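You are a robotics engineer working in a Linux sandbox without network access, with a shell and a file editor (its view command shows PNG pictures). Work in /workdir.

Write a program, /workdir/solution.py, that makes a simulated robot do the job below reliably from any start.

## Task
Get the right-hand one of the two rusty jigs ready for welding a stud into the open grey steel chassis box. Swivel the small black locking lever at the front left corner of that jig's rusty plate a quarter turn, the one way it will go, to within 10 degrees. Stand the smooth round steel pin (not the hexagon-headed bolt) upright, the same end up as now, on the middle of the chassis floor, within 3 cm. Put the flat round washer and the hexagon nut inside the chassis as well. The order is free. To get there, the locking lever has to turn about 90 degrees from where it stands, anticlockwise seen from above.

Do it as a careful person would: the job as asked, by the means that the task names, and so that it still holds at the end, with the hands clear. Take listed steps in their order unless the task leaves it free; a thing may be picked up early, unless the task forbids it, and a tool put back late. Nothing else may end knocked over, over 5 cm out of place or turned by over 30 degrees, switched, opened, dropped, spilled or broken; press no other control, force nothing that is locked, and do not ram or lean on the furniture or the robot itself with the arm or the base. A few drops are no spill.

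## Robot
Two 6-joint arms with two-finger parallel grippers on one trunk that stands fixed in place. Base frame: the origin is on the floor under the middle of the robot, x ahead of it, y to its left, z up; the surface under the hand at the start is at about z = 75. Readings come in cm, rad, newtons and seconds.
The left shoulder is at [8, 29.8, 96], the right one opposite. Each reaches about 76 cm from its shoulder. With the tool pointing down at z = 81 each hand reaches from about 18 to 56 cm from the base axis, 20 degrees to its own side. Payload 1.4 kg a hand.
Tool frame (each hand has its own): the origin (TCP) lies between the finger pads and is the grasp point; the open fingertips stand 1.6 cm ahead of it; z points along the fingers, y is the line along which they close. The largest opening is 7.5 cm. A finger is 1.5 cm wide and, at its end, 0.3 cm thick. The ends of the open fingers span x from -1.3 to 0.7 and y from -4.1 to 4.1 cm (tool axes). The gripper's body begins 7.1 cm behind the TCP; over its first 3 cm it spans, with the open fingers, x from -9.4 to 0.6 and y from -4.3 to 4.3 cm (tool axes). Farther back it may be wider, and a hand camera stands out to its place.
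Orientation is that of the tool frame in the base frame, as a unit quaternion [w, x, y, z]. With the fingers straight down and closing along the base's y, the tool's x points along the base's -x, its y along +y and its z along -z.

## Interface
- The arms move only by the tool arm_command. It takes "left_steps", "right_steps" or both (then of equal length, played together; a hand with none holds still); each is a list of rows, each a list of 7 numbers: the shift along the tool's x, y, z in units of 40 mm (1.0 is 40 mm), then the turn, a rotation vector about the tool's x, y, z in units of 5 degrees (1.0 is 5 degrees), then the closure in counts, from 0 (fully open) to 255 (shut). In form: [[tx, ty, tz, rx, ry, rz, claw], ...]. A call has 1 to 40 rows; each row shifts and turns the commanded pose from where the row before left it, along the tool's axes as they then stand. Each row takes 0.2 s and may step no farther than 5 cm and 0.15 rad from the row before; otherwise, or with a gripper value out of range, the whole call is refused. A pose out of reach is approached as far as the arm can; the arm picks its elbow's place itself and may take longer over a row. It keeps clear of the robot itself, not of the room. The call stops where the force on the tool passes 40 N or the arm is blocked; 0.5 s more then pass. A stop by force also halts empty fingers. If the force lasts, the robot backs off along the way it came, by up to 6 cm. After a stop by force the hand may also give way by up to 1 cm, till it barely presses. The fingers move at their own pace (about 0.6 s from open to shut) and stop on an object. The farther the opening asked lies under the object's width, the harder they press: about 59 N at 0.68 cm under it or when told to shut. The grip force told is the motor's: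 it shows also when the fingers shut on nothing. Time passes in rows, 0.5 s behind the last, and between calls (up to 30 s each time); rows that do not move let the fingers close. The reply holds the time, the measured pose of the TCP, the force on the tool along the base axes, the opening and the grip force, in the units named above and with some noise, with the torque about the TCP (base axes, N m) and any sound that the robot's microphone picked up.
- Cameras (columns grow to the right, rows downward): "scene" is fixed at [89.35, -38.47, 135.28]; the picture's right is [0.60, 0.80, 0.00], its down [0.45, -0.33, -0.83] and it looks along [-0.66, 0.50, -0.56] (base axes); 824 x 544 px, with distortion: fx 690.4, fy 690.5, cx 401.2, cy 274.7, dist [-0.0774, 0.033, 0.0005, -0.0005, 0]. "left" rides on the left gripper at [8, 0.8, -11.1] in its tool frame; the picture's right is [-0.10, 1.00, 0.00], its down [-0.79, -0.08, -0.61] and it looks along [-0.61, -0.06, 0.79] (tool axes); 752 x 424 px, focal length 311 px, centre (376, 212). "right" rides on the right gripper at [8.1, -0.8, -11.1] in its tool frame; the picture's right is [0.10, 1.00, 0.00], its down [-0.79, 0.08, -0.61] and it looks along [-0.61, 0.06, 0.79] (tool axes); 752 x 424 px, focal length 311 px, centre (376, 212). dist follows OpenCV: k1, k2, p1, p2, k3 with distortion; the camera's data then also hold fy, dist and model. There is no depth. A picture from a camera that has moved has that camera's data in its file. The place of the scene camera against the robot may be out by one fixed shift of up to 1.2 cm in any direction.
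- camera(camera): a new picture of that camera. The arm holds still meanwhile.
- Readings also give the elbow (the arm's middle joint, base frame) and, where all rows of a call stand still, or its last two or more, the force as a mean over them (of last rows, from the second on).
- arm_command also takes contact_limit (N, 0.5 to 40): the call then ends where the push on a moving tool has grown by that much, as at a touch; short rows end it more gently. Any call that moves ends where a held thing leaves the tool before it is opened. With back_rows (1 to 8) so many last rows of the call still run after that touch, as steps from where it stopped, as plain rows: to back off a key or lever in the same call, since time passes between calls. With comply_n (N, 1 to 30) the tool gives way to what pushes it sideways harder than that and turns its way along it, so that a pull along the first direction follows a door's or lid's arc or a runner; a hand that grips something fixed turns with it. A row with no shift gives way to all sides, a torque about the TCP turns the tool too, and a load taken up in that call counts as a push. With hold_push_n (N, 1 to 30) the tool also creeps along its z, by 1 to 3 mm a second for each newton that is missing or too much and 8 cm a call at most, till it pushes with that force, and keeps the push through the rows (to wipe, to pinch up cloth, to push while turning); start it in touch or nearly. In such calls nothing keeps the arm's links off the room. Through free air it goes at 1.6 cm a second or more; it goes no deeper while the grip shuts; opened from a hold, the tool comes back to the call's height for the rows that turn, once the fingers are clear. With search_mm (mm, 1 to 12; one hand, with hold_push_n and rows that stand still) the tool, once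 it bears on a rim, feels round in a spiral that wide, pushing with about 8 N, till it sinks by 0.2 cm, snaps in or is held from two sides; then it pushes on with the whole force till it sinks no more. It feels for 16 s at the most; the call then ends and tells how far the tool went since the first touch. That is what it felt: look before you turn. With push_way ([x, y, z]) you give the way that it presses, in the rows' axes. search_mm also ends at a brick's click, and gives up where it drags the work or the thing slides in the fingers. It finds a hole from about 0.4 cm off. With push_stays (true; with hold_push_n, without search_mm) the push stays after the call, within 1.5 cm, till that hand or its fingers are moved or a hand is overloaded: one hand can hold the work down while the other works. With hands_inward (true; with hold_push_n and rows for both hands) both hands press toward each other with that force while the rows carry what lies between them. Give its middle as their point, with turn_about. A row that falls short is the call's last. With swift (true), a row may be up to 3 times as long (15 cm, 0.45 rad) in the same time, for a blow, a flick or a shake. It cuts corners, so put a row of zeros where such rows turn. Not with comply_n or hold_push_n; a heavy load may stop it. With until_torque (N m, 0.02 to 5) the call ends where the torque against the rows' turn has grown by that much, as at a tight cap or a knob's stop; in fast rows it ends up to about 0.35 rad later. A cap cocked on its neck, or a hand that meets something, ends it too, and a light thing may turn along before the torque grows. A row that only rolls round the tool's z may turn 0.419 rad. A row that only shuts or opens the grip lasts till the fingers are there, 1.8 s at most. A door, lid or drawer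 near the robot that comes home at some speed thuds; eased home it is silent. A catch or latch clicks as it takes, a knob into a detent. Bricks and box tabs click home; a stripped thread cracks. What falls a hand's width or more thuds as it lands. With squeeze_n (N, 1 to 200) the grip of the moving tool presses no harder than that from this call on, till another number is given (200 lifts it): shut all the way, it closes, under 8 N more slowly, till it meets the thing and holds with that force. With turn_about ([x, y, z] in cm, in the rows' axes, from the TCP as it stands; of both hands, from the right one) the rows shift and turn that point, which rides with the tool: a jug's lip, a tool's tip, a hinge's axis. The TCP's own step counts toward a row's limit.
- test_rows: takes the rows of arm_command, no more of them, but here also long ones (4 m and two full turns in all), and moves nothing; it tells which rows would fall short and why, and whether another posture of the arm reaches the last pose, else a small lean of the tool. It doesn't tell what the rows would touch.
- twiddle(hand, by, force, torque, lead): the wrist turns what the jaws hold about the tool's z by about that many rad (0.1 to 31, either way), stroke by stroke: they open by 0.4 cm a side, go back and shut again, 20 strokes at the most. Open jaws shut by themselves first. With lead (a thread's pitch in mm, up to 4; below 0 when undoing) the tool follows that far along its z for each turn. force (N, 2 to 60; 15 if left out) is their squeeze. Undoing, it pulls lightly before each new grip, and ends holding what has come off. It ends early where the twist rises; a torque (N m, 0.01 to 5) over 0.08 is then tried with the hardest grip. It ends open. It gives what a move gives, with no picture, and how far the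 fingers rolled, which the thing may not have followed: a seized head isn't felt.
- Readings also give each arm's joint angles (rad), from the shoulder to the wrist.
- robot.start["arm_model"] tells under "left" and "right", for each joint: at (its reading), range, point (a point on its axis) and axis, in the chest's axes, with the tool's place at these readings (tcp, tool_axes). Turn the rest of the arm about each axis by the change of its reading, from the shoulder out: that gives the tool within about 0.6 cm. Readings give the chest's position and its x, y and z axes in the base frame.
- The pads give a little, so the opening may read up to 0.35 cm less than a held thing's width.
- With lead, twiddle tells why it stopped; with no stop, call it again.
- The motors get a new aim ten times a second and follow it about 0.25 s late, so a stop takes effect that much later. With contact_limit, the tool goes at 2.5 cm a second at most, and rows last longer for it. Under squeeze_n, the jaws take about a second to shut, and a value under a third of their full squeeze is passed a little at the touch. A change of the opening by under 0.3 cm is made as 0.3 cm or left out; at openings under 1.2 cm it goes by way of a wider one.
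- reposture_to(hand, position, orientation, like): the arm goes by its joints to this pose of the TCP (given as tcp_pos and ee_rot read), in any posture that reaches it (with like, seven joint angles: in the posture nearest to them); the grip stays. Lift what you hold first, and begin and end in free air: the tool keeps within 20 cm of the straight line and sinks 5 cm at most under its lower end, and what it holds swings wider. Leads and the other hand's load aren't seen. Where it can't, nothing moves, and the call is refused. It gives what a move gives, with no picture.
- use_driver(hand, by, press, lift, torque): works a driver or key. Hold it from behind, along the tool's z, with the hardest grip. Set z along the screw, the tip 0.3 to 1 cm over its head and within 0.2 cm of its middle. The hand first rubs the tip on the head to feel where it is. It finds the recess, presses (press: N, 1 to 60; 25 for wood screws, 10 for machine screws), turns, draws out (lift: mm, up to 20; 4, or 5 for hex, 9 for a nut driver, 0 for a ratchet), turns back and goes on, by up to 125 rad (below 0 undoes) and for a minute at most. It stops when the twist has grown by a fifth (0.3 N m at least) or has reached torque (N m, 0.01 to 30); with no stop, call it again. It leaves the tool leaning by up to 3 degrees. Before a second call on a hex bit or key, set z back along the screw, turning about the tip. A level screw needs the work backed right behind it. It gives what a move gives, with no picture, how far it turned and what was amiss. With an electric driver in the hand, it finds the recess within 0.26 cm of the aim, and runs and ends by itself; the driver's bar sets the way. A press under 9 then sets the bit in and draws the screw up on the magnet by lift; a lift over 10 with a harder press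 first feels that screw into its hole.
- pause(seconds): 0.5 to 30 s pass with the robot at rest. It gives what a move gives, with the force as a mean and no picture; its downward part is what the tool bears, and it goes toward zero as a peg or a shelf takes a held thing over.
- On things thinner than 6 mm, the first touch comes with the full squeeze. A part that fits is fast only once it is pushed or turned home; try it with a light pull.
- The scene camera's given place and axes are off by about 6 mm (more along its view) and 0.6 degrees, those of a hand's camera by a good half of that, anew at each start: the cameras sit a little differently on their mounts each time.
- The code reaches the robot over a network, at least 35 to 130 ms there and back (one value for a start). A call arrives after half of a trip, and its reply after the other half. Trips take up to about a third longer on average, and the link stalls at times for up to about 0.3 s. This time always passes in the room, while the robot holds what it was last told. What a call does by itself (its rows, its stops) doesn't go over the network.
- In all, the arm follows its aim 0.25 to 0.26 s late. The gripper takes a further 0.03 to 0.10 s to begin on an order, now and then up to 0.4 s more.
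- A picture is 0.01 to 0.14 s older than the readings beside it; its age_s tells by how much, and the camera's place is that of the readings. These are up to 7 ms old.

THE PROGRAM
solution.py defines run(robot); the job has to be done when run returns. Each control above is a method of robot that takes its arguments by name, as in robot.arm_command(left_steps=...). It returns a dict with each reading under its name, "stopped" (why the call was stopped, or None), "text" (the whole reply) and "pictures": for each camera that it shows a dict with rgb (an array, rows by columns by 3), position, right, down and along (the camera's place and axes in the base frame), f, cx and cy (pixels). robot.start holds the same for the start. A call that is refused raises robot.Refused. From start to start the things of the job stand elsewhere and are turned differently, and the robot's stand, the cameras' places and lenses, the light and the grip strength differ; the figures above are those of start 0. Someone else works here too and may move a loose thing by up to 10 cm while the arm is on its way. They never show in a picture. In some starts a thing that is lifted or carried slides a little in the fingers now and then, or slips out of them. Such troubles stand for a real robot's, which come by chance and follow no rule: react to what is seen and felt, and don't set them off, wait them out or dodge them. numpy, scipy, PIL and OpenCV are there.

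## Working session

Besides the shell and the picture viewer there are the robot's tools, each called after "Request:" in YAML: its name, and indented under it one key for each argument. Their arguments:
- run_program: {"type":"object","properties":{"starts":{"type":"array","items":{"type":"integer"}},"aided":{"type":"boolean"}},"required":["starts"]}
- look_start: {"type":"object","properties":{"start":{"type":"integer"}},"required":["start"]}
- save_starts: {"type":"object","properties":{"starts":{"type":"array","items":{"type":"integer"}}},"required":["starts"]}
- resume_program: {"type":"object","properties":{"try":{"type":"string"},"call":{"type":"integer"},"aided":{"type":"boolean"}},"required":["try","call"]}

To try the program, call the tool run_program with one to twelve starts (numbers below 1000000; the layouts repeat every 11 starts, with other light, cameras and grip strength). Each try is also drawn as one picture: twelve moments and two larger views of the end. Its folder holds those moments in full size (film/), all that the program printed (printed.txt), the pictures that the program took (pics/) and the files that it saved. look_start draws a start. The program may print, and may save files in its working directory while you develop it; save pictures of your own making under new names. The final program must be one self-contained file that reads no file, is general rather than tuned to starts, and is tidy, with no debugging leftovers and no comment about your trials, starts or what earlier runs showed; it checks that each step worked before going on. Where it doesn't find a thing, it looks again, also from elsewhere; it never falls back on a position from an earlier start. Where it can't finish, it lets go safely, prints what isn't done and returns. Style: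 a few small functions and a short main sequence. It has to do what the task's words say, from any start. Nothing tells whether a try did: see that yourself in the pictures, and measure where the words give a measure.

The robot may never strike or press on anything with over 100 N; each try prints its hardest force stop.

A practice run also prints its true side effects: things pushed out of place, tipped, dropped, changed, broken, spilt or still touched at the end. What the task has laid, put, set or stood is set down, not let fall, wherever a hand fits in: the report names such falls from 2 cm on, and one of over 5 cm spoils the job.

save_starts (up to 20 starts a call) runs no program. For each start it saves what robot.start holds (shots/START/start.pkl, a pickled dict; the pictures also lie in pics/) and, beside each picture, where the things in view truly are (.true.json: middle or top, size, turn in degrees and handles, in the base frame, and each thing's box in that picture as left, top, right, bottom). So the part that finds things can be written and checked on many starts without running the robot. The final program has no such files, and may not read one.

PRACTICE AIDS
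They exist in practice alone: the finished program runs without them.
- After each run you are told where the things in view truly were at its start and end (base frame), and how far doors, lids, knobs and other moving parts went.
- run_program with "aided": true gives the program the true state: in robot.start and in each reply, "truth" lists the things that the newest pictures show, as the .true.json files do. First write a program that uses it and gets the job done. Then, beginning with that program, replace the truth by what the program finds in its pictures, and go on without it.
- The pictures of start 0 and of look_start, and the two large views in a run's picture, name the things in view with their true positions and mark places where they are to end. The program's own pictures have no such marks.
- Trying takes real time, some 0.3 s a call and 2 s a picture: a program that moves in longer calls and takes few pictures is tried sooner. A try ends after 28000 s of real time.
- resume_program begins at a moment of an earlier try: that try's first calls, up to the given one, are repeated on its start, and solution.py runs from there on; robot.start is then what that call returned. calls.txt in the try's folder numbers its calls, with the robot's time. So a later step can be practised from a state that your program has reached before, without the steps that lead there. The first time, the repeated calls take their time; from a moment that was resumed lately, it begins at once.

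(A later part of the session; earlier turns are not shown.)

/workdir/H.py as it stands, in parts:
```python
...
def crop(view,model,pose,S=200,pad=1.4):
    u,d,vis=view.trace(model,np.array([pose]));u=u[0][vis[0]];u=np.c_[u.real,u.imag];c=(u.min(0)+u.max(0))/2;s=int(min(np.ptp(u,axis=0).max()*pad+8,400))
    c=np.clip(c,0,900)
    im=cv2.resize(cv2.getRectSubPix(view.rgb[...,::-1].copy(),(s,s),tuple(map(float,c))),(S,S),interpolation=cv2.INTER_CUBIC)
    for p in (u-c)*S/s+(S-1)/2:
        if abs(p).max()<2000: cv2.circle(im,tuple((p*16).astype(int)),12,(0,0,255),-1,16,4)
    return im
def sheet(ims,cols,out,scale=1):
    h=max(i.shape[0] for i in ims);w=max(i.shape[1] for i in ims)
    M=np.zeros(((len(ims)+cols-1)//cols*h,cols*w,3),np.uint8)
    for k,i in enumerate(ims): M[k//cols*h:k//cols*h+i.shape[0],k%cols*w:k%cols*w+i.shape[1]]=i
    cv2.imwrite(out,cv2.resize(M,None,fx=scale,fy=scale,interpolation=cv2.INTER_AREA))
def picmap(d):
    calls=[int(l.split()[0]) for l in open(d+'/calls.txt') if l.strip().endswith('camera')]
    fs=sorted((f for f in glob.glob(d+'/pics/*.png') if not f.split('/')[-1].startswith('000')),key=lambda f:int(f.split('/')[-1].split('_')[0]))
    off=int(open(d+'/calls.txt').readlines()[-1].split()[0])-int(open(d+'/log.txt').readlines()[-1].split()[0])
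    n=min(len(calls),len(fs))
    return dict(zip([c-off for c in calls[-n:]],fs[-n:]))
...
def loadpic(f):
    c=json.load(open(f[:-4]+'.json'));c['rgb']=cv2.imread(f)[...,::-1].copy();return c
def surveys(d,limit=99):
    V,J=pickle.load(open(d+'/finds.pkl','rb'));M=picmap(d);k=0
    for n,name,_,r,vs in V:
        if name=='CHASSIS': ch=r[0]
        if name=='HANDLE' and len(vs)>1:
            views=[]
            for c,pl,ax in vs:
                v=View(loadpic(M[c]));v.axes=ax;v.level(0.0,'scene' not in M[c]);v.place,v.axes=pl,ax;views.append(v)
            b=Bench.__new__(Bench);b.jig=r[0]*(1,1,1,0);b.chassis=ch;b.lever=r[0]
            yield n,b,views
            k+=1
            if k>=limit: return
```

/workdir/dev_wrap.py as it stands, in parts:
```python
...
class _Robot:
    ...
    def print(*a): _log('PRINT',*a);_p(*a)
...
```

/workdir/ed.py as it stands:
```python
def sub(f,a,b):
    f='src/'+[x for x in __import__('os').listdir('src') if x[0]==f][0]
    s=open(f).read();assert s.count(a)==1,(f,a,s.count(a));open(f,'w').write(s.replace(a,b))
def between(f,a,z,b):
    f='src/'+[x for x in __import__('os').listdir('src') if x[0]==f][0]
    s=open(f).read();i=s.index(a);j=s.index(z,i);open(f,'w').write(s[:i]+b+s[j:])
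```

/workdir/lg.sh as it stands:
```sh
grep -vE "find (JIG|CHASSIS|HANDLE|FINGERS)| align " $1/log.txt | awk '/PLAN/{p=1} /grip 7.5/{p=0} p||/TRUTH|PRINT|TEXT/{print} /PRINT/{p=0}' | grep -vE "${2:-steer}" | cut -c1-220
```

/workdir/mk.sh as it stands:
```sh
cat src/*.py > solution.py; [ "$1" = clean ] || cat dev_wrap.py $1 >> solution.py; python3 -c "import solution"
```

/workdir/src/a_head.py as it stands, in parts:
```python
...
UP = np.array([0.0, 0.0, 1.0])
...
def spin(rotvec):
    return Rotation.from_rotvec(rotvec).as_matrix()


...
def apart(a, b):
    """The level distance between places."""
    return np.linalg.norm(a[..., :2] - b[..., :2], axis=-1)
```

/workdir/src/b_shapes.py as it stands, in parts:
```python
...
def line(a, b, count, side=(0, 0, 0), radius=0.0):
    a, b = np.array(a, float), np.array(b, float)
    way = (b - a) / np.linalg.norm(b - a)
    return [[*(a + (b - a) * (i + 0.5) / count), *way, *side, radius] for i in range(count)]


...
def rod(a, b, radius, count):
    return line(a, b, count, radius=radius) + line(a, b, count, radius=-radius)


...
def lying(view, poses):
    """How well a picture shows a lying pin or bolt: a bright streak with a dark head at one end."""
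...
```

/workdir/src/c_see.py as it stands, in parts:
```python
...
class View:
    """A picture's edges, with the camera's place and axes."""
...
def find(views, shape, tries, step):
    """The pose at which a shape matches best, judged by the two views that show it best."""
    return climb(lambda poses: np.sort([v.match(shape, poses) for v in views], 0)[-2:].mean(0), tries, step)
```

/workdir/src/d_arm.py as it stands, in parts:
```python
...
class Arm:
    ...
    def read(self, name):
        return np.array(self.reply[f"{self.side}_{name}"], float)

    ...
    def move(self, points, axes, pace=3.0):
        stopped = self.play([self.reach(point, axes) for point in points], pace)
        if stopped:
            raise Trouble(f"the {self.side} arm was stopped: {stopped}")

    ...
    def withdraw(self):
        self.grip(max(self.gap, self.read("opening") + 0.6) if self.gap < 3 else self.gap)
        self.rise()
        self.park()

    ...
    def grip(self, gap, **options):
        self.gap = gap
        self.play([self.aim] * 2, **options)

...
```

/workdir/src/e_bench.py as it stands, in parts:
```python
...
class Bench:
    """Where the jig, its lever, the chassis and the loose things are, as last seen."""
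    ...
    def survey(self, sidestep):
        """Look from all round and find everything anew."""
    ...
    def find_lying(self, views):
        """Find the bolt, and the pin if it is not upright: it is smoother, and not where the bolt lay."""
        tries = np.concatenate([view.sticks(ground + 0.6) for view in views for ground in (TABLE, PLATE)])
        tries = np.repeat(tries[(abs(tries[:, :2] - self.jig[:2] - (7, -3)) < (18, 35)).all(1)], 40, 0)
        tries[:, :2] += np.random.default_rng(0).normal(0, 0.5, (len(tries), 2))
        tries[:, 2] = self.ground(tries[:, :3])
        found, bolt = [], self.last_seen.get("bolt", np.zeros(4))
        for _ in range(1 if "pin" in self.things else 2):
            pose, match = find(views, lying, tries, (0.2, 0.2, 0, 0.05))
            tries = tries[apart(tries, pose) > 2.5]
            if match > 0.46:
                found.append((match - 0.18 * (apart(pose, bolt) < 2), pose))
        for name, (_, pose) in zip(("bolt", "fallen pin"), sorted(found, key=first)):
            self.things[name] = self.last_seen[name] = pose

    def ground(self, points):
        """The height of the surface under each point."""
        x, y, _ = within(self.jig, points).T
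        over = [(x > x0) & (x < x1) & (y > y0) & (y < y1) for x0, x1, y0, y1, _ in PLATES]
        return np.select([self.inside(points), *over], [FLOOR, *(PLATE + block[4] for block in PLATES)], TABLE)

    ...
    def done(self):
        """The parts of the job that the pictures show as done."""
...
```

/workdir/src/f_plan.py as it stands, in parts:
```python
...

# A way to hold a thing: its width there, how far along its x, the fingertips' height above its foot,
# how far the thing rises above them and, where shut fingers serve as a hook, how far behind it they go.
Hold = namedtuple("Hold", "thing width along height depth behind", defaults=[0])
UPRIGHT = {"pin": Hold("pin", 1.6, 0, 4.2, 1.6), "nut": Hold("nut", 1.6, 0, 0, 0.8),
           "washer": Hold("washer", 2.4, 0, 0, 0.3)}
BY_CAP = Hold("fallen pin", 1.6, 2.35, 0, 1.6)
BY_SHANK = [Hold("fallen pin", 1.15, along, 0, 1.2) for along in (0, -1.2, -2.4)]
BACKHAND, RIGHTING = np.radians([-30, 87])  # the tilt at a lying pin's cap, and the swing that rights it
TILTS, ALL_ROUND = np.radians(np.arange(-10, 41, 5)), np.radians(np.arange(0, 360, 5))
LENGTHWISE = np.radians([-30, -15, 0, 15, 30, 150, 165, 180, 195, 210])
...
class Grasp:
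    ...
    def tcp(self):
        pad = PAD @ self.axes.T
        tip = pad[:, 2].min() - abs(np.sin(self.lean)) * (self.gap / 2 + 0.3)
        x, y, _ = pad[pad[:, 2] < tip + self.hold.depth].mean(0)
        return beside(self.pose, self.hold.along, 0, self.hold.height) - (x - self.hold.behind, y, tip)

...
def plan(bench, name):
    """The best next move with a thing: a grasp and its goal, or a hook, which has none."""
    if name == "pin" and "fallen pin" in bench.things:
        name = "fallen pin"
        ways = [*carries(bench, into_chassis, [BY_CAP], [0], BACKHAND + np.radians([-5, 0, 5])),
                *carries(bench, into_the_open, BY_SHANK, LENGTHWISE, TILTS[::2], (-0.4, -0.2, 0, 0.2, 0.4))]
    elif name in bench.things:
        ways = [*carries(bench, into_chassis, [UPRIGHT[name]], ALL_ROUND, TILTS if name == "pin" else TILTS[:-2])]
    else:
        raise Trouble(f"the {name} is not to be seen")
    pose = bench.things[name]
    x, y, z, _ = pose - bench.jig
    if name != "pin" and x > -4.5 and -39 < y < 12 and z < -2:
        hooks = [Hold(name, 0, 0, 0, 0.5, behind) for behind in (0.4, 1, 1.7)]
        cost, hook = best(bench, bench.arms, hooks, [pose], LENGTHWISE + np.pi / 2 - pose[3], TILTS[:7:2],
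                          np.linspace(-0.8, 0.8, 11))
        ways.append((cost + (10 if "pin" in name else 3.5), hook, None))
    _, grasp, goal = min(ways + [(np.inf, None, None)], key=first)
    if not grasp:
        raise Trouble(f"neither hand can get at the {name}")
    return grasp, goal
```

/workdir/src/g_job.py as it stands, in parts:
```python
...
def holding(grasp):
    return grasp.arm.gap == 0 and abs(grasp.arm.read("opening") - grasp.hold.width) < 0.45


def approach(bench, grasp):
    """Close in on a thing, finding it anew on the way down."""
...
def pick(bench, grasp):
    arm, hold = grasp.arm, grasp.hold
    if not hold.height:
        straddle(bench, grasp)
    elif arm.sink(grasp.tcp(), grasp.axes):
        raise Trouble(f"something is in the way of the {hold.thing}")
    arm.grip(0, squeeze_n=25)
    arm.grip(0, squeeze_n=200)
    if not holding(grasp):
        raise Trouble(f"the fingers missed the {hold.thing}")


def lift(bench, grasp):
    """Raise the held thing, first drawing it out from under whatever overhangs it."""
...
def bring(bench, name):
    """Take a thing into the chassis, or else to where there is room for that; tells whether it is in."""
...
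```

Request:
resume_program:
  try: "024_start107"
  call: 104
  aided: true

```text
start 107: the program ran to its end; ended at 282 s after 13 calls; force stops 0; side effects: stop pin tipped; picture: runs/028_start107/film.png
truly, at the start (base frame, cm): locking lever middle [34.8, 13.1, 82.6], turned to 0.0 degrees (shut 0.0, open 90.0); stop pin middle [29.5, 19.5, 77.9], turned 22.0 degrees; steel chassis middle [49.5, -1.5, 84.6], turned -90.0 degrees; washer middle [37.8, 33.7, 75.1], turned 135.0 degrees; nut middle [25.7, 23.9, 75.4], turned 82.0 degrees; right swing clamp arm middle [47.6, -22.4, 90.5], turned to 0.0 degrees (shut 0.0, open 90.0); right swing clamp rod middle [51.6, -22.4, 87.3], slid to 0.0 (shut 0.0, open 1.2); air tube offcut middle [44.2, -38.8, 75.3], turned -90.0 degrees; start box lead middle [26.5, -31.0, 74.4]; steel strip middle [55.4, -36.7, 75.1], turned -72.0 degrees; red start button middle [51.1, -49.2, 82.8], slid to -0.0 (shut 0.0, open 0.4); start button box middle [50.4, -48.5, 78.9], turned -48.0 degrees; left swing clamp arm middle [48.5, 20.0, 91.7], turned to 0.0 degrees (shut 0.0, open 90.0); left swing clamp rod middle [46.2, 20.0, 87.5], slid to 0.0 (shut 0.0, open 3.0); bolt middle [28.0, -2.9, 75.9], turned -90.0 degrees; hammer middle [47.8, -72.0, 76.5], turned -105.0 degrees
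truly, at the end (base frame, cm): locking lever middle [34.8, 13.1, 82.6], turned to 0.0 degrees (shut 0.0, open 90.0); steel chassis middle [49.5, -1.5, 84.6], turned -90.0 degrees; washer middle [37.8, 33.7, 75.1], turned 135.0 degrees; nut middle [25.7, 23.9, 75.4], turned 82.0 degrees; left swing clamp rod middle [46.2, 20.0, 87.5], slid to 0.0 (shut 0.0, open 3.0); earth lead middle [25.9, 4.1, 67.6]; bolt middle [28.0, -2.9, 75.9], turned -90.0 degrees; pedal lead middle [25.6, 38.9, 66.1]; left swing clamp arm middle [48.5, 20.0, 91.7], turned to 0.0 degrees (shut 0.0, open 90.0); start box lead middle [26.5, -31.0, 74.4]; right swing clamp arm middle [47.6, -22.4, 90.5], turned to 0.0 degrees (shut 0.0, open 90.0); foot switch middle [33.6, 54.6, 79.3], turned -90.0 degrees; right swing clamp rod middle [51.6, -22.4, 87.3], slid to 0.0 (shut 0.0, open 1.2); air tube offcut middle [44.2, -38.8, 75.3], turned -90.0 degrees; steel strip middle [55.4, -36.7, 75.1], turned -72.0 degrees
truly, parts that move: locking lever turns from 0 (shut) to 90 (open) degrees: 0 at the start, 0 to 0 on the way, 0 at the end; right swing clamp arm turns from 0 (shut) to 90 (open) degrees: 0 at the start, 0 to 0 on the way, 0 at the end; right swing clamp rod slides from 0 (shut) to 12 (open) mm: 0 at the start, 0 to 0 on the way, 0 at the end; red start button slides from 0 (shut) to 4 (open) mm: -0 at the start, -0 to -0 on the way, -0 at the end; left swing clamp arm turns from 0 (shut) to 90 (open) degrees: 0 at the start, 0 to 0 on the way, 0 at the end; left swing clamp rod slides from 0 (shut) to 30 (open) mm: 0 at the start, 0 to 0 on the way, 0 at the end; rear jig near clamp rod slides from 0 (shut) to 25 (open) mm: 0 at the start, 0 to 0 on the way, 0 at the end
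the left arm was stopped: stopped in row 15 (left hand): the held thing left the tool; the commanded pose is now the measured one
```

```bash
cd /workdir; grep -vE "TRUTH (nut|washer|lock|steel|bolt)" runs/028_start107/log.txt
```

```text
  3 TRUTH stop pin {'centre': [29.7, 19.9, 98.3], 'size': [1.9, 1.6, 5.8], 'yaw': -125.0, 'tilt': 83, 'foot_top_z': [96.8, 99.7]}
  3 up [27.39 20.09 98.94] 1.08 49.9 261.4
  5 TRUTH stop pin {'centre': [29.9, 20.1, 78.8], 'size': [1.9, 1.6, 5.8], 'yaw': -130.0, 'tilt': 81, 'foot_top_z': [77.2, 80.3]}
  5 down [27.5  20.16 79.34] 1.08 49.9 265.4
  7 TRUTH stop pin {'centre': [29.6, 20.0, 98.2], 'size': [1.9, 1.6, 5.8], 'yaw': -124.0, 'tilt': 83, 'foot_top_z': [96.7, 99.7]}
  7 up [27.23 20.15 98.9 ] 1.08 50.5 269.4
  9 TRUTH stop pin {'centre': [29.9, 20.1, 78.7], 'size': [1.9, 1.6, 5.8], 'yaw': -128.0, 'tilt': 81, 'foot_top_z': [77.2, 80.3]}
  9 down [27.47 20.16 79.31] 1.08 49.9 273.3
 11 TRUTH stop pin {'centre': [29.6, 20.1, 98.1], 'size': [1.9, 1.6, 5.8], 'yaw': -122.0, 'tilt': 83, 'foot_top_z': [96.7, 99.6]}
 11 up [27.24 20.23 98.85] 1.08 50.6 277.5
 12 STOPPED stopped in row 15 (left hand): the held thing left the tool; the commanded pose is now the measured one
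 12 TEXT heard: thud, thud, thud, thud
 12 PRINT the left arm was stopped: stopped in row 15 (left hand): the held thing left the tool; the commanded pose is now the measured one
 13 TRUTH stop pin {'centre': [4.9, 17.5, 5.3], 'size': [1.9, 1.6, 5.8], 'yaw': 64.0, 'tilt': 87, 'foot_top_z': [4.0, 6.7]}
 13 lost [27.74 20.02 80.47] 0.0
 13 real 51.99
```

```bash
cd /workdir; grep -h "grip 0.0" runs/018*/log.txt runs/015*/log.txt | awk '{print $5}' | sort -n | uniq -c | tr '\n' ';'; python3 - <<'E'
from ed import *
between('f','# A way to hold','BACKHAND,','''# A way to hold a thing: its width there, how far along its x, the fingertips' height above its foot,
# how far the thing rises above them, the squeeze (a round thing would shoot out of a hard one) and,
# where shut fingers serve as a hook, how far behind the thing they go.
Hold = namedtuple("Hold", "thing width along height depth squeeze behind", defaults=[0])
UPRIGHT = {"pin": Hold("pin", 1.65, 0, 4.2, 1.6, 18), "nut": Hold("nut", 1.65, 0, 0, 0.8, 200),
           "washer": Hold("washer", 2.4, 0, 0, 0.3, 200)}
BY_CAP = Hold("fallen pin", 1.65, 2.35, 0, 1.6, 18)
BY_SHANK = [Hold("fallen pin", 1.2, along, 0, 1.2, 10) for along in (0, -1.2, -2.4)]
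''')
sub('f','Hold(name, 0, 0, 0, 0.5, behind)','Hold(name, 0, 0, 0, 0.5, 0, behind)')
sub('g','''    arm.grip(0, squeeze_n=25)
    arm.grip(0, squeeze_n=200)
''','''    for squeeze in (min(hold.squeeze, 25), hold.squeeze):
        arm.grip(0, squeeze_n=squeeze)
''')
sub('g','abs(grasp.arm.read("opening") - grasp.hold.width) < 0.45','abs(grasp.arm.read("opening") / grasp.hold.width - 1) < 0.2')
between('e','        found, bolt =','    def ground','''        found, bolt = [], self.last_seen.get("bolt", np.zeros(4))
        for _ in range(2):
            pose, match = find(views, lying, tries, (0.2, 0.2, 0, 0.05))
            tries = tries[apart(tries, pose) > 2.5]
            if match > 0.46:
                found.append((match - 0.25 * (apart(pose, bolt) < 2), pose))
        likeness = [match for match, _ in found]
        if "pin" not in self.things and max(likeness, default=0) > 0.6:
            self.things["fallen pin"] = found.pop(np.argmax(likeness))[1]
        if found:
            self.things["bolt"] = found[0][1]
            self.last_seen.setdefault("bolt", found[0][1])

''')
E
cat > x7.py <<'E'

def _run(robot):
    b=Bench(robot);rng=np.random.default_rng(int(abs(robot.start['pictures']['scene']['position'][0])*1000)+SEED)
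    for a in b.arms: a.withdraw()
    b.survey(0)
    g,goal=plan(b,'pin');approach(b,g);pick(b,g);a=g.arm
    if rng.random()<INSIDE:
        lift(b,g);g=goal(b,g)[1];t=g.tcp()
        a.move([(*t[:2], z) for z in np.linspace(a.pose()[0][2], t[2] + 4, 4)], g.axes)
    w=rng.uniform(0,6.28)
    a.move([g.tcp()+UP*3.5],g.axes)
    a.move([g.tcp()+UP*4],spin(0.1*np.array([np.cos(w),np.sin(w),0]))@g.axes)
    a.grip(3)
    for i in range(6):
        try:
            for a in b.arms: a.withdraw()
            b.survey(4*np.sin(1.4*(i+1)))
            if i and 'pin' in b.done() or i==5: break
            bring(b,'pin')
        except Trouble as t: print(t)
SEED,INSIDE=0,0.3
E
sh mk.sh x7.py
```

```text
      2 0.0;      1 1.51;      1 1.52;      1 1.53;      5 1.54;      5 1.55;      5 1.56;      8 1.57;      7 1.58;      1 1.59;      4 1.6;      1 1.61;      1 1.62;      1 1.74;      1 1.75;      1 1.77;      1 1.78;      3 2.2;      1 2.21;      2 2.22;      3 2.23;      7 2.24;      1 2.25;      4 2.26;      2 2.27;      1 2.3;
```

Request:
run_program:
  starts: [0,1,2,6]
  aided: true

```text
start 0: the program ran to its end; ended at 748 s after 288 calls; force stops 0; side effects: stop pin was let fall 4 cm into its place; picture: runs/029_start0/film.png
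truly, at the start (base frame, cm): locking lever middle [34.8, 13.1, 82.6], turned to 0.0 degrees (shut 0.0, open 90.0); stop pin middle [29.0, 9.2, 77.9], turned 123.0 degrees; steel chassis middle [49.5, -1.5, 84.6], turned -90.0 degrees; washer middle [28.9, 35.1, 75.1], turned -120.0 degrees; nut middle [26.5, 21.3, 75.4], turned 113.0 degrees; right swing clamp arm middle [47.6, -22.4, 90.5], turned to 0.0 degrees (shut 0.0, open 90.0); right swing clamp rod middle [51.6, -22.4, 87.3], slid to 0.0 (shut 0.0, open 1.2); air tube offcut middle [44.2, -38.8, 75.3], turned -90.0 degrees; start box lead middle [26.5, -31.0, 74.4]; steel strip middle [55.4, -36.7, 75.1], turned -72.0 degrees; red start button middle [51.1, -49.2, 82.8], slid to -0.0 (shut 0.0, open 0.4); left swing clamp arm middle [48.5, 20.0, 91.7], turned to 0.0 degrees (shut 0.0, open 90.0); start button box middle [50.4, -48.5, 78.9], turned -48.0 degrees; left swing clamp rod middle [46.2, 20.0, 87.5], slid to 0.0 (shut 0.0, open 3.0); bolt middle [28.0, -6.2, 75.9], turned -90.0 degrees; foot switch middle [33.6, 54.6, 79.3], turned -90.0 degrees
truly, at the end (base frame, cm): locking lever middle [34.8, 13.1, 82.6], turned to 0.0 degrees (shut 0.0, open 90.0); stop pin middle [31.8, 8.0, 77.8], turned 125.0 degrees; steel chassis middle [49.5, -1.5, 84.6], turned -90.0 degrees; washer middle [28.9, 35.1, 75.1], turned -120.0 degrees; nut middle [26.5, 21.3, 75.4], turned 113.0 degrees; start box lead middle [26.5, -31.0, 74.4]; left swing clamp rod middle [46.2, 20.0, 87.5], slid to 0.0 (shut 0.0, open 3.0); right swing clamp arm middle [47.6, -22.4, 90.5], turned to 0.0 degrees (shut 0.0, open 90.0); left swing clamp arm middle [48.5, 20.0, 91.7], turned to 0.0 degrees (shut 0.0, open 90.0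); bolt middle [28.0, -6.2, 75.9], turned -90.0 degrees; foot switch middle [33.6, 54.6, 79.3], turned -90.0 degrees; pedal lead middle [25.6, 38.9, 66.1]; right swing clamp rod middle [51.6, -22.4, 87.3], slid to 0.0 (shut 0.0, open 1.2); air tube offcut middle [44.2, -38.8, 75.3], turned -90.0 degrees; rear jig near clamp rod middle [52.9, 52.1, 88.3], slid to 0.0 (shut 0.0, open 2.5); rear jig near clamp arm middle [52.9, 54.4, 92.7], turned to 0.0 degrees (shut 0.0, open 90.0)
truly, parts that move: locking lever turns from 0 (shut) to 90 (open) degrees: 0 at the start, 0 to 0 on the way, 0 at the end; right swing clamp arm turns from 0 (shut) to 90 (open) degrees: 0 at the start, 0 to 0 on the way, 0 at the end; right swing clamp rod slides from 0 (shut) to 12 (open) mm: 0 at the start, 0 to 0 on the way, 0 at the end; red start button slides from 0 (shut) to 4 (open) mm: -0 at the start, -0 to -0 on the way, -0 at the end; left swing clamp arm turns from 0 (shut) to 90 (open) degrees: 0 at the start, 0 to 0 on the way, 0 at the end; left swing clamp rod slides from 0 (shut) to 30 (open) mm: 0 at the start, 0 to 0 on the way, 0 at the end; rear jig near clamp rod slides from 0 (shut) to 25 (open) mm: 0 at the start, 0 to 0 on the way, 0 at the end; rear jig near clamp arm turns from 0 (shut) to 90 (open) degrees: 0 at the start, 0 to 0 on the way, 0 at the end
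the pin is not to be seen
the pin is not to be seen
the pin is not to be seen
the pin is not to be seen
the pin is not to be seen

start 1: the program ran to its end; ended at 518 s after 231 calls; force stops 0; side effects: none; picture: runs/029_start1/film.png
truly, at the start (base frame, cm): locking lever middle [34.8, 8.1, 82.6], turned to 0.0 degrees (shut 0.0, open 90.0); stop pin middle [31.2, -4.1, 77.9], turned 66.0 degrees; steel chassis middle [49.5, -6.5, 84.6], turned -90.0 degrees; washer middle [33.5, 27.6, 75.1], turned 77.0 degrees; nut middle [26.0, -12.8, 75.4], turned -55.0 degrees; start box lead middle [26.5, -36.0, 74.4]; left swing clamp rod middle [46.2, 15.0, 87.5], slid to 0.0 (shut 0.0, open 3.0); bolt middle [28.0, -19.3, 75.9], turned -90.0 degrees; right swing clamp arm middle [47.6, -27.4, 90.5], turned to 0.0 degrees (shut 0.0, open 90.0); left swing clamp arm middle [48.5, 15.0, 91.7], turned to 0.0 degrees (shut 0.0, open 90.0); rear jig near clamp rod middle [52.9, 47.1, 88.3], slid to 0.0 (shut 0.0, open 2.5); right swing clamp rod middle [51.6, -27.4, 87.3], slid to 0.0 (shut 0.0, open 1.2); foot switch middle [33.6, 49.6, 79.3], turned -90.0 degrees; rear jig near clamp arm middle [52.9, 49.4, 92.7], turned to 0.0 degrees (shut 0.0, open 90.0); air tube offcut middle [44.2, -43.8, 75.3], turned -90.0 degrees; pedal lead middle [25.6, 33.9, 66.1]
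truly, at the end (base frame, cm): locking lever middle [34.8, 8.1, 82.6], turned to 0.0 degrees (shut 0.0, open 90.0); stop pin middle [50.6, -7.1, 83.1], turned 116.0 degrees; steel chassis middle [49.5, -6.5, 84.6], turned -90.0 degrees; washer middle [33.5, 27.6, 75.1], turned 77.0 degrees; nut middle [26.0, -12.8, 75.4], turned -55.0 degrees; start box lead middle [26.5, -36.0, 74.4]; bolt middle [28.0, -19.3, 75.9], turned -90.0 degrees; right swing clamp arm middle [47.6, -27.4, 90.5], turned to 0.0 degrees (shut 0.0, open 90.0); left swing clamp rod middle [46.2, 15.0, 87.5], slid to 0.0 (shut 0.0, open 3.0); foot switch middle [33.6, 49.6, 79.3], turned -90.0 degrees; left swing clamp arm middle [48.5, 15.0, 91.7], turned to 0.0 degrees (shut 0.0, open 90.0); right swing clamp rod middle [51.6, -27.4, 87.3], slid to 0.0 (shut 0.0, open 1.2); pedal lead middle [25.6, 33.9, 66.1]; air tube offcut middle [44.2, -43.8, 75.3], turned -90.0 degrees; rear jig near clamp arm middle [52.9, 49.4, 92.7], turned to 0.0 degrees (shut 0.0, open 90.0); rear jig near clamp rod middle [52.9, 47.1, 88.3], slid to 0.0 (shut 0.0, open 2.5)
truly, parts that move: locking lever turns from 0 (shut) to 90 (open) degrees: 0 at the start, 0 to 0 on the way, 0 at the end; left swing clamp rod slides from 0 (shut) to 30 (open) mm: 0 at the start, 0 to 0 on the way, 0 at the end; right swing clamp arm turns from 0 (shut) to 90 (open) degrees: 0 at the start, 0 to 0 on the way, 0 at the end; left swing clamp arm turns from 0 (shut) to 90 (open) degrees: 0 at the start, 0 to 0 on the way, 0 at the end; rear jig near clamp rod slides from 0 (shut) to 25 (open) mm: 0 at the start, 0 to 0 on the way, 0 at the end; right swing clamp rod slides from 0 (shut) to 12 (open) mm: 0 at the start, 0 to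 0 on the way, 0 at the end; rear jig near clamp arm turns from 0 (shut) to 90 (open) degrees: 0 at the start, 0 to 0 on the way, 0 at the end; red start button slides from 0 (shut) to 4 (open) mm: -0 at the start, -0 to -0 on the way, -0 at the end

start 2: the program ran to its end; ended at 717 s after 289 calls; force stops 0; side effects: stop pin tipped; stop pin was dropped, not set down; picture: runs/029_start2/film.png
truly, at the start (base frame, cm): locking lever middle [34.8, 13.1, 82.6], turned to 0.0 degrees (shut 0.0, open 90.0); stop pin middle [28.5, -8.9, 77.9], turned -62.0 degrees; steel chassis middle [49.5, -1.5, 84.6], turned -90.0 degrees; washer middle [39.1, 31.0, 75.1], turned 103.0 degrees; nut middle [27.4, -2.9, 75.4], turned 147.0 degrees; right swing clamp arm middle [47.6, -22.4, 90.5], turned to 0.0 degrees (shut 0.0, open 90.0); right swing clamp rod middle [51.6, -22.4, 87.3], slid to 0.0 (shut 0.0, open 1.2); air tube offcut middle [44.2, -38.8, 75.3], turned -90.0 degrees; start box lead middle [26.5, -31.0, 74.4]; steel strip middle [55.4, -36.7, 75.1], turned -72.0 degrees; red start button middle [51.1, -49.2, 82.8], slid to -0.0 (shut 0.0, open 0.4); bolt middle [28.0, -15.7, 75.9], turned -90.0 degrees; start button box middle [50.4, -48.5, 78.9], turned -48.0 degrees; left swing clamp arm middle [48.5, 20.0, 91.7], turned to 0.0 degrees (shut 0.0, open 90.0); left swing clamp rod middle [46.2, 20.0, 87.5], slid to 0.0 (shut 0.0, open 3.0); hammer middle [47.8, -72.0, 76.5], turned -105.0 degrees
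truly, at the end (base frame, cm): locking lever middle [34.8, 13.1, 82.6], turned to 0.0 degrees (shut 0.0, open 90.0); steel chassis middle [49.5, -1.5, 84.6], turned -90.0 degrees; washer middle [39.1, 31.0, 75.1], turned 103.0 degrees; nut middle [27.4, -2.9, 75.4], turned 147.0 degrees; start box lead middle [26.5, -31.0, 74.4]; bolt middle [28.0, -15.7, 75.9], turned -90.0 degrees; right swing clamp arm middle [47.6, -22.4, 90.5], turned to 0.0 degrees (shut 0.0, open 90.0); left swing clamp rod middle [46.2, 20.0, 87.5], slid to 0.0 (shut 0.0, open 3.0); left swing clamp arm middle [48.5, 20.0, 91.7], turned to 0.0 degrees (shut 0.0, open 90.0); used test coupon middle [31.2, -58.0, 116.1], turned -90.0 degrees; foot switch middle [33.6, 54.6, 79.3], turned -90.0 degrees; right swing clamp rod middle [51.6, -22.4, 87.3], slid to 0.0 (shut 0.0, open 1.2); pedal lead middle [25.6, 38.9, 66.1]; air tube offcut middle [44.2, -38.8, 75.3], turned -90.0 degrees; red start button middle [51.1, -49.2, 82.8], slid to -0.0 (shut 0.0, open 0.4); earth lead middle [25.9, 4.1, 67.6]
truly, parts that move: locking lever turns from 0 (shut) to 90 (open) degrees: 0 at the start, 0 to 0 on the way, 0 at the end; right swing clamp arm turns from 0 (shut) to 90 (open) degrees: 0 at the start, 0 to 0 on the way, 0 at the end; right swing clamp rod slides from 0 (shut) to 12 (open) mm: 0 at the start, 0 to 0 on the way, 0 at the end; red start button slides from 0 (shut) to 4 (open) mm: -0 at the start, -0 to -0 on the way, -0 at the end; left swing clamp arm turns from 0 (shut) to 90 (open) degrees: 0 at the start, 0 to 0 on the way, 0 at the end; left swing clamp rod slides from 0 (shut) to 30 (open) mm: 0 at the start, 0 to 0 on the way, 0 at the end; rear jig near clamp rod slides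 from 0 (shut) to 25 (open) mm: 0 at the start, 0 to 0 on the way, 0 at the end; rear jig near clamp arm turns from 0 (shut) to 90 (open) degrees: 0 at the start, 0 to 0 on the way, 0 at the end
the pin is not to be seen
the pin is not to be seen
the pin is not to be seen
the pin is not to be seen
the pin is not to be seen

start 6: the program ran to its end; ended at 1090 s after 466 calls; force stops 0; side effects: stop pin tipped; picture: runs/029_start6/film.png
truly, at the start (base frame, cm): locking lever middle [34.8, 13.1, 82.6], turned to 0.0 degrees (shut 0.0, open 90.0); stop pin middle [28.0, 14.7, 77.9], turned 160.0 degrees; steel chassis middle [49.5, -1.5, 84.6], turned -90.0 degrees; washer middle [25.7, 28.7, 75.1], turned 54.0 degrees; nut middle [27.1, 19.8, 75.4], turned 113.0 degrees; right swing clamp arm middle [47.6, -22.4, 90.5], turned to 0.0 degrees (shut 0.0, open 90.0); right swing clamp rod middle [51.6, -22.4, 87.3], slid to 0.0 (shut 0.0, open 1.2); air tube offcut middle [44.2, -38.8, 75.3], turned -90.0 degrees; start box lead middle [26.5, -31.0, 74.4]; steel strip middle [55.4, -36.7, 75.1], turned -72.0 degrees; red start button middle [51.1, -49.2, 82.8], slid to -0.0 (shut 0.0, open 0.4); left swing clamp arm middle [48.5, 20.0, 91.7], turned to 0.0 degrees (shut 0.0, open 90.0); left swing clamp rod middle [46.2, 20.0, 87.5], slid to 0.0 (shut 0.0, open 3.0); start button box middle [50.4, -48.5, 78.9], turned -48.0 degrees; bolt middle [28.0, 1.0, 75.9], turned -90.0 degrees; hammer middle [47.8, -72.0, 76.5], turned -105.0 degrees
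truly, at the end (base frame, cm): locking lever middle [34.8, 13.1, 82.6], turned to 0.0 degrees (shut 0.0, open 90.0); stop pin middle [27.4, 34.7, 75.7], turned 150.0 degrees; steel chassis middle [49.5, -1.5, 84.6], turned -90.0 degrees; washer middle [25.7, 28.7, 75.1], turned 54.0 degrees; nut middle [27.1, 19.8, 75.4], turned 113.0 degrees; start box lead middle [26.5, -31.0, 74.4]; right swing clamp arm middle [47.6, -22.4, 90.5], turned to 0.0 degrees (shut 0.0, open 90.0); left swing clamp rod middle [46.2, 20.0, 87.5], slid to 0.0 (shut 0.0, open 3.0); left swing clamp arm middle [48.5, 20.0, 91.7], turned to 0.0 degrees (shut 0.0, open 90.0); right swing clamp rod middle [51.6, -22.4, 87.3], slid to 0.0 (shut 0.0, open 1.2); foot switch middle [33.6, 54.6, 79.3], turned -90.0 degrees; pedal lead middle [25.6, 38.9, 66.1]; air tube offcut middle [44.2, -38.8, 75.3], turned -90.0 degrees; bolt middle [28.0, 1.0, 75.9], turned -90.0 degrees; red start button middle [51.1, -49.2, 82.8], slid to -0.0 (shut 0.0, open 0.4); rear jig near clamp rod middle [52.9, 52.1, 88.3], slid to 0.0 (shut 0.0, open 2.5)
truly, parts that move: locking lever turns from 0 (shut) to 90 (open) degrees: 0 at the start, 0 to 0 on the way, 0 at the end; right swing clamp arm turns from 0 (shut) to 90 (open) degrees: 0 at the start, 0 to 0 on the way, 0 at the end; right swing clamp rod slides from 0 (shut) to 12 (open) mm: 0 at the start, 0 to 0 on the way, 0 at the end; red start button slides from 0 (shut) to 4 (open) mm: -0 at the start, -0 to -0 on the way, -0 at the end; left swing clamp arm turns from 0 (shut) to 90 (open) degrees: 0 at the start, 0 to 0 on the way, 0 at the end; left swing clamp rod slides from 0 (shut) to 30 (open) mm: 0 at the start, 0 to 0 on the way, 0 at the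 end; rear jig near clamp rod slides from 0 (shut) to 25 (open) mm: 0 at the start, 0 to 0 on the way, 0 at the end; rear jig near clamp arm turns from 0 (shut) to 90 (open) degrees: 0 at the start, 0 to 0 on the way, 0 at the end
the left hand does not come down
the fingers missed the fallen pin
```

```bash
cd /workdir; for s in 0 2; do grep -E "TRUTH stop|find (fallen )?pin|TEXT" runs/029_start$s/log.txt | sed -n '4,14p' | cut -c1-170; done; for s in 1 6; do echo == $s; sh lg.sh runs/029_start$s "steer|look|TRUTH (nut|washer|lock|steel|bolt)|grip 2" | tail -n +8; done
```

```text
 25 find fallen pin [ 53.3  -19.9   80.     0.05] 0.41 [-1.76 -1.76  0.31 -1.76 -1.76 -1.76  0.5 ]
 30 find pin [28.45  9.37 75.2   0.11] 0.68 
 32 find pin [28.3   9.44 75.27  0.11] 0.64 
 50 TRUTH stop pin {'centre': [31.8, 8.0, 77.8], 'size': [1.9, 1.6, 5.8], 'yaw': 125.0, 'tilt': 28, 'foot_top_z': [74.7, 81.0]}
 65 find pin [61.52 16.46 80.05  0.02] 0.33 [0.51 0.15 0.05 0.07 0.02 0.06 0.02]
 83 find pin [43.77 -3.45 80.18  1.01] 0.33 [0.08 0.05 0.04 0.05 0.04 0.04 0.04 0.01 0.31 0.04 0.01 0.03 0.35]
 83 find fallen pin [27.54 -6.07 75.    1.6 ] 0.7 [ 0.44  0.61  0.3   0.25 -1.76 -1.76 -1.76 -1.76 -1.76  0.73  0.37  0.43  0.68]
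 83 find fallen pin [ 48.33 -14.83  80.25   4.6 ] 0.51 [-1.76 -1.76  0.32  0.7  -1.76 -1.76 -1.76 -1.76 -1.76 -1.76 -1.76 -1.76 -1.76]
106 find pin [56.31 39.82 80.11  0.78] 0.29 [0.02 0.01 0.27 0.15 0.3  0.01 0.04]
124 find pin [45.53 -5.45 80.16  0.86] 0.36 [0.03 0.06 0.01 0.01 0.01 0.08 0.03 0.02 0.37 0.34 0.03 0.03 0.03]
124 find fallen pin [27.78 -5.36 75.    1.61] 0.66 [ 0.6  -0.41  0.18  0.38 -1.76 -1.76 -1.76 -1.76 -1.76  0.22  0.19  0.    0.73]
 25 find fallen pin [44.05 29.71 75.   -0.09] -0.27 [-1.76 -1.76 -0.41 -1.76 -1.76 -1.76 -0.13]
 30 find pin [28.67 -8.8  75.27 -0.04] 0.83 
 33 find pin [28.68 -8.84 75.2  -0.04] 0.77 
 43 TEXT heard: thud
 51 TRUTH stop pin {'centre': [18.6, -4.1, 5.3], 'size': [1.9, 1.6, 5.8], 'yaw': 103.0, 'tilt': 87, 'foot_top_z': [4.0, 6.7]}
 66 find pin [41.67 30.21 74.93  1.07] 0.31 [0.02 0.25 0.01 0.04 0.36 0.01 0.01]
 84 find pin [46.17 -6.39 80.18  0.84] 0.34 [0.01 0.15 0.03 0.07 0.02 0.05 0.02 0.01 0.27 0.4  0.02 0.02 0.04]
 84 find fallen pin [ 28.05 -15.95  75.     1.6 ] 0.77 [ 0.59  0.41  0.43  0.2  -0.9  -0.81 -1.76 -1.76 -1.76 -1.76  0.32  0.66  0.88]
 84 find fallen pin [50.51 -2.26 80.25  4.59] 0.26 [-1.76 -1.76 -1.76 -1.76 -1.76 -1.76 -1.76 -1.76  0.06 -1.76 -1.76  0.45 -1.76]
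107 find pin [35.18 30.22 75.11  0.92] 0.3 [0.01 0.45 0.03 0.02 0.15 0.01 0.06]
125 find pin [35.3  30.14 74.93  0.96] 0.39 [0.02 0.46 0.03 0.01 0.05 0.01 0.02 0.06 0.31 0.02 0.01 0.01 0.01]
== 1
 42 grip 3.0 -> 2.99 0.1 [30.93 -5.21 84.37]
 50 TRUTH stop pin {'centre': [26.8, -3.2, 75.7], 'size': [1.9, 1.6, 5.8], 'yaw': -117.0, 'tilt': 87, 'foot_top_z': [74.8, 76.7]}
 83 PLAN left fallen pin a-2.4 b0.0 at [ -7.8  -10.11  -5.     2.6 ] yaw-61 turn150 tilt0 lean0.4 room1.0 cost 2.8 -> left fallen pin a-2.4 b0.0 at [-7.   18.   -5.   -1.57] yaw90 turn180 tilt0 lean0.0 room1.6
 88 find fallen pin [26.68 -2.92 75.    2.73] 0.73 
 90 find fallen pin [26.84 -3.12 75.    2.68] 0.77 
101 sink True
102 TRUTH stop pin {'centre': [26.9, -3.0, 75.7], 'size': [1.9, 1.6, 5.8], 'yaw': -114.0, 'tilt': 87, 'foot_top_z': [74.8, 76.7]}
102 find fallen pin [26.59 -2.73 74.71  2.75] 0.6 
103 grip 0.0 -> 1.1 21.2 [28.89 -4.43 76.57]
104 grip 0.0 -> 1.1 21.1 [28.89 -4.42 76.57]
115 sink True
126 TRUTH stop pin {'centre': [26.3, 23.0, 75.7], 'size': [1.9, 1.6, 5.8], 'yaw': 3.0, 'tilt': 87, 'foot_top_z': [74.4, 77.1]}
159 PLAN left fallen pin a2.4 b0.0 at [-8.44 15.86 -5.   -1.62] yaw-93 turn0 tilt-35 lean0.0 room2.0 cost 1.5 -> left pin a0.0 b0.0 at [ 14.73 -13.85   0.25   0.  ] yaw-35 turn325 tilt52 lean0.0 room1.7
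164 find fallen pin [25.58 22.81 75.   -1.64] 0.67 
166 find fallen pin [25.42 22.89 75.   -1.62] 0.76 
179 sink True
180 find fallen pin [25.22 22.51 74.42 -1.67] 0.84 
187 sink True
188 find fallen pin [25.27 22.45 74.47 -1.67] 0.77 
189 grip 0.0 -> 1.85 14.7 [25.13 20.77 76.11]
190 grip 0.0 -> 1.85 13.8 [25.12 20.76 76.11]
193 TRUTH stop pin {'centre': [41.8, -0.5, 96.7], 'size': [1.9, 1.6, 5.8], 'yaw': 105.0, 'tilt': 33, 'foot_top_z': [93.6, 99.8]}
204 sink True
207 grip 3.65 -> 3.64 0.0 [48.96 -6.66 86.22]
209 grip 3.65 -> 3.64 0.0 [49.1  -6.55 99.  ]
216 TRUTH stop pin {'centre': [50.6, -7.1, 83.1], 'size': [1.9, 1.6, 5.8], 'yaw': 116.0, 'tilt': 0, 'foot_top_z': [80.2, 86.0]}
== 6
 42 grip 3.0 -> 3.0 0.1 [27.89 15.13 84.97]
 43 grip 3.0 -> 3.0 0.0 [27.89 15.14 84.97]
 50 TRUTH stop pin {'centre': [28.5, 10.8, 75.7], 'size': [1.9, 1.6, 5.8], 'yaw': -169.0, 'tilt': 87, 'foot_top_z': [74.8, 76.7]}
 83 PLAN left fallen pin a-2.4 b0.0 at [-6.29 -1.56 -5.    4.91] yaw-79 turn0 tilt10 lean0.2 room2.2 cost 1.4 -> left fallen pin a-2.4 b0.0 at [-7.   21.   -5.   -1.57] yaw-90 turn0 tilt10 lean0.0 room1.2
 88 find fallen pin [28.5  10.16 75.    4.91] 0.92 
 90 find fallen pin [28.57 10.18 75.    4.92] 0.67 
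 99 sink True
100 find fallen pin [28.63 10.05 74.64  4.89] 0.14 
101 grip 0.0 -> 1.11 20.8 [28.   12.6  76.52]
102 grip 0.0 -> 1.11 21.1 [28.   12.6  76.52]
111 sink True
122 TRUTH stop pin {'centre': [27.5, 34.2, 75.7], 'size': [1.9, 1.6, 5.8], 'yaw': 180.0, 'tilt': 87, 'foot_top_z': [74.8, 76.7]}
155 PLAN left fallen pin a-1.2 b0.0 at [-7.13 23.26 -5.    1.58] yaw91 turn0 tilt10 lean0.0 room1.8 cost 1.1 -> left fallen pin a-1.2 b0.0 at [-7.   21.   -5.   -1.57] yaw-90 turn0 tilt10 lean0.0 room1.9
160 find fallen pin [27.93 34.87 75.    1.56] 0.68 
162 find fallen pin [27.88 34.86 75.    1.57] 0.45 
169 sink True
170 find fallen pin [27.78 34.26 74.67  1.58] -0.48 
171 grip 0.0 -> 1.14 12.1 [27.98 33.62 76.33]
172 grip 0.0 -> 1.14 11.8 [27.98 33.62 76.33]
183 sink True
194 TRUTH stop pin {'centre': [27.8, 35.4, 75.7], 'size': [1.9, 1.6, 5.8], 'yaw': -1.0, 'tilt': 87, 'foot_top_z': [74.8, 76.7]}
227 PLAN left fallen pin a-1.2 b0.0 at [-7.01 23.2  -5.    1.55] yaw-91 turn180 tilt10 lean0.0 room1.9 cost 1.3 -> left fallen pin a-1.2 b0.0 at [-7.   21.   -5.   -1.57] yaw90 turn180 tilt10 lean0.0 room1.7
232 find fallen pin [27.59 34.92 75.    1.54] 0.74 
234 find fallen pin [27.5  34.59 75.    1.55] 0.45 
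242 sink True
243 find fallen pin [27.54 34.29 74.76  1.51] 0.16 
244 grip 0.0 -> 1.11 21.3 [27.79 34.57 76.45]
245 grip 0.0 -> 1.11 21.2 [27.79 34.57 76.45]
255 sink True
266 TRUTH stop pin {'centre': [27.9, 34.0, 75.7], 'size': [1.9, 1.6, 5.8], 'yaw': 179.0, 'tilt': 87, 'foot_top_z': [74.8, 76.7]}
299 PLAN left fallen pin a2.4 b0.0 at [-6.75 21.65 -5.   -1.56] yaw-90 turn0 tilt-35 lean0.0 room0.5 cost 3.0 -> left pin a0.0 b0.0 at [ 14.68 -13.91   0.25   0.  ] yaw-35 turn325 tilt52 lean0.0 room1.7
304 find fallen pin [27.75 33.96 75.   -1.59] 0.78 
306 find fallen pin [27.78 33.01 75.   -1.67] 0.81 
310 sink True
311 find fallen pin [27.73 32.96 75.53 -1.69] 0.84 
312 grip 0.0 -> 1.65 14.8 [27.95 31.04 77.2 ]
313 grip 0.0 -> 1.65 14.7 [27.96 31.04 77.2 ]
316 TRUTH stop pin {'centre': [42.6, 3.2, 95.6], 'size': [1.9, 1.6, 5.8], 'yaw': -103.0, 'tilt': 9, 'foot_top_z': [92.6, 98.6]}
363 sink True
366 PRINT the left hand does not come down
374 TRUTH stop pin {'centre': [27.5, 34.7, 75.7], 'size': [1.9, 1.6, 5.8], 'yaw': -177.0, 'tilt': 87, 'foot_top_z': [74.4, 77.1]}
407 PLAN left fallen pin a-2.4 b0.0 at [-7.19 23.73 -5.    1.56] yaw59 turn-30 tilt10 lean0.0 room1.8 cost 1.7 -> left fallen pin a-2.4 b0.0 at [-7.   21.   -5.   -1.57] yaw-90 turn0 tilt10 lean0.0 room1.2
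412 find fallen pin [28.02 35.14 75.    1.58] 0.68 
414 find fallen pin [28.04 35.67 75.    1.59] 0.61 
422 sink True
423 TRUTH stop pin {'centre': [27.4, 34.8, 75.7], 'size': [1.9, 1.6, 5.8], 'yaw': 160.0, 'tilt': 87, 'foot_top_z': [74.8, 76.7]}
423 find fallen pin [28.65 36.05 74.67  1.24] 0.41 
424 grip 0.0 -> 1.59 7.4 [27.37 33.02 76.35]
425 grip 0.0 -> 1.59 7.4 [27.38 33.02 76.35]
425 PRINT the fingers missed the fallen pin
433 TRUTH stop pin {'centre': [27.4, 34.7, 75.7], 'size': [1.9, 1.6, 5.8], 'yaw': 150.0, 'tilt': 87, 'foot_top_z': [74.8, 76.7]}
```

```bash
cd /workdir; cat > cr2.py <<'E'
from H import *
FP=rod((-2.8,0,0.58),(1.6,0,0.78),0.575,10)+line((-2.9,-.35,.55),(-2.9,.35,.55),3)+rod((1.85,0,0.8),(2.9,0,0.8),0.85,3)
ims=[]
for a in sys.argv[1:]:
    if '/' in a: d=a;V,J=pickle.load(open(d+'/finds.pkl','rb'));M=picmap(d);continue
    for n,name,_,r,vs in V:
        if n==int(a) and name=='fallen pin':
            views=[]
            for c,pl,ax in vs:
                v=View(loadpic(M[c]));v.place,v.axes=pl,ax;views.append((-lying(v,r[0][None])[0],c,v))
            for m,c,v in sorted(views)[:3]:
                im=crop(v,FP,r[0],250,1.9);cv2.putText(im,'%d/%d %.2f'%(n,c,-m),(4,14),0,.5,(0,255,255));ims.append(im)
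            break
sheet(ims,6,'v/m.png')
E
python3 cr2.py runs/029_start6 155 227 304 306 311 160 162 170 runs/029_start1 164 166 180 188 88 90
```

```text
(no output)
```

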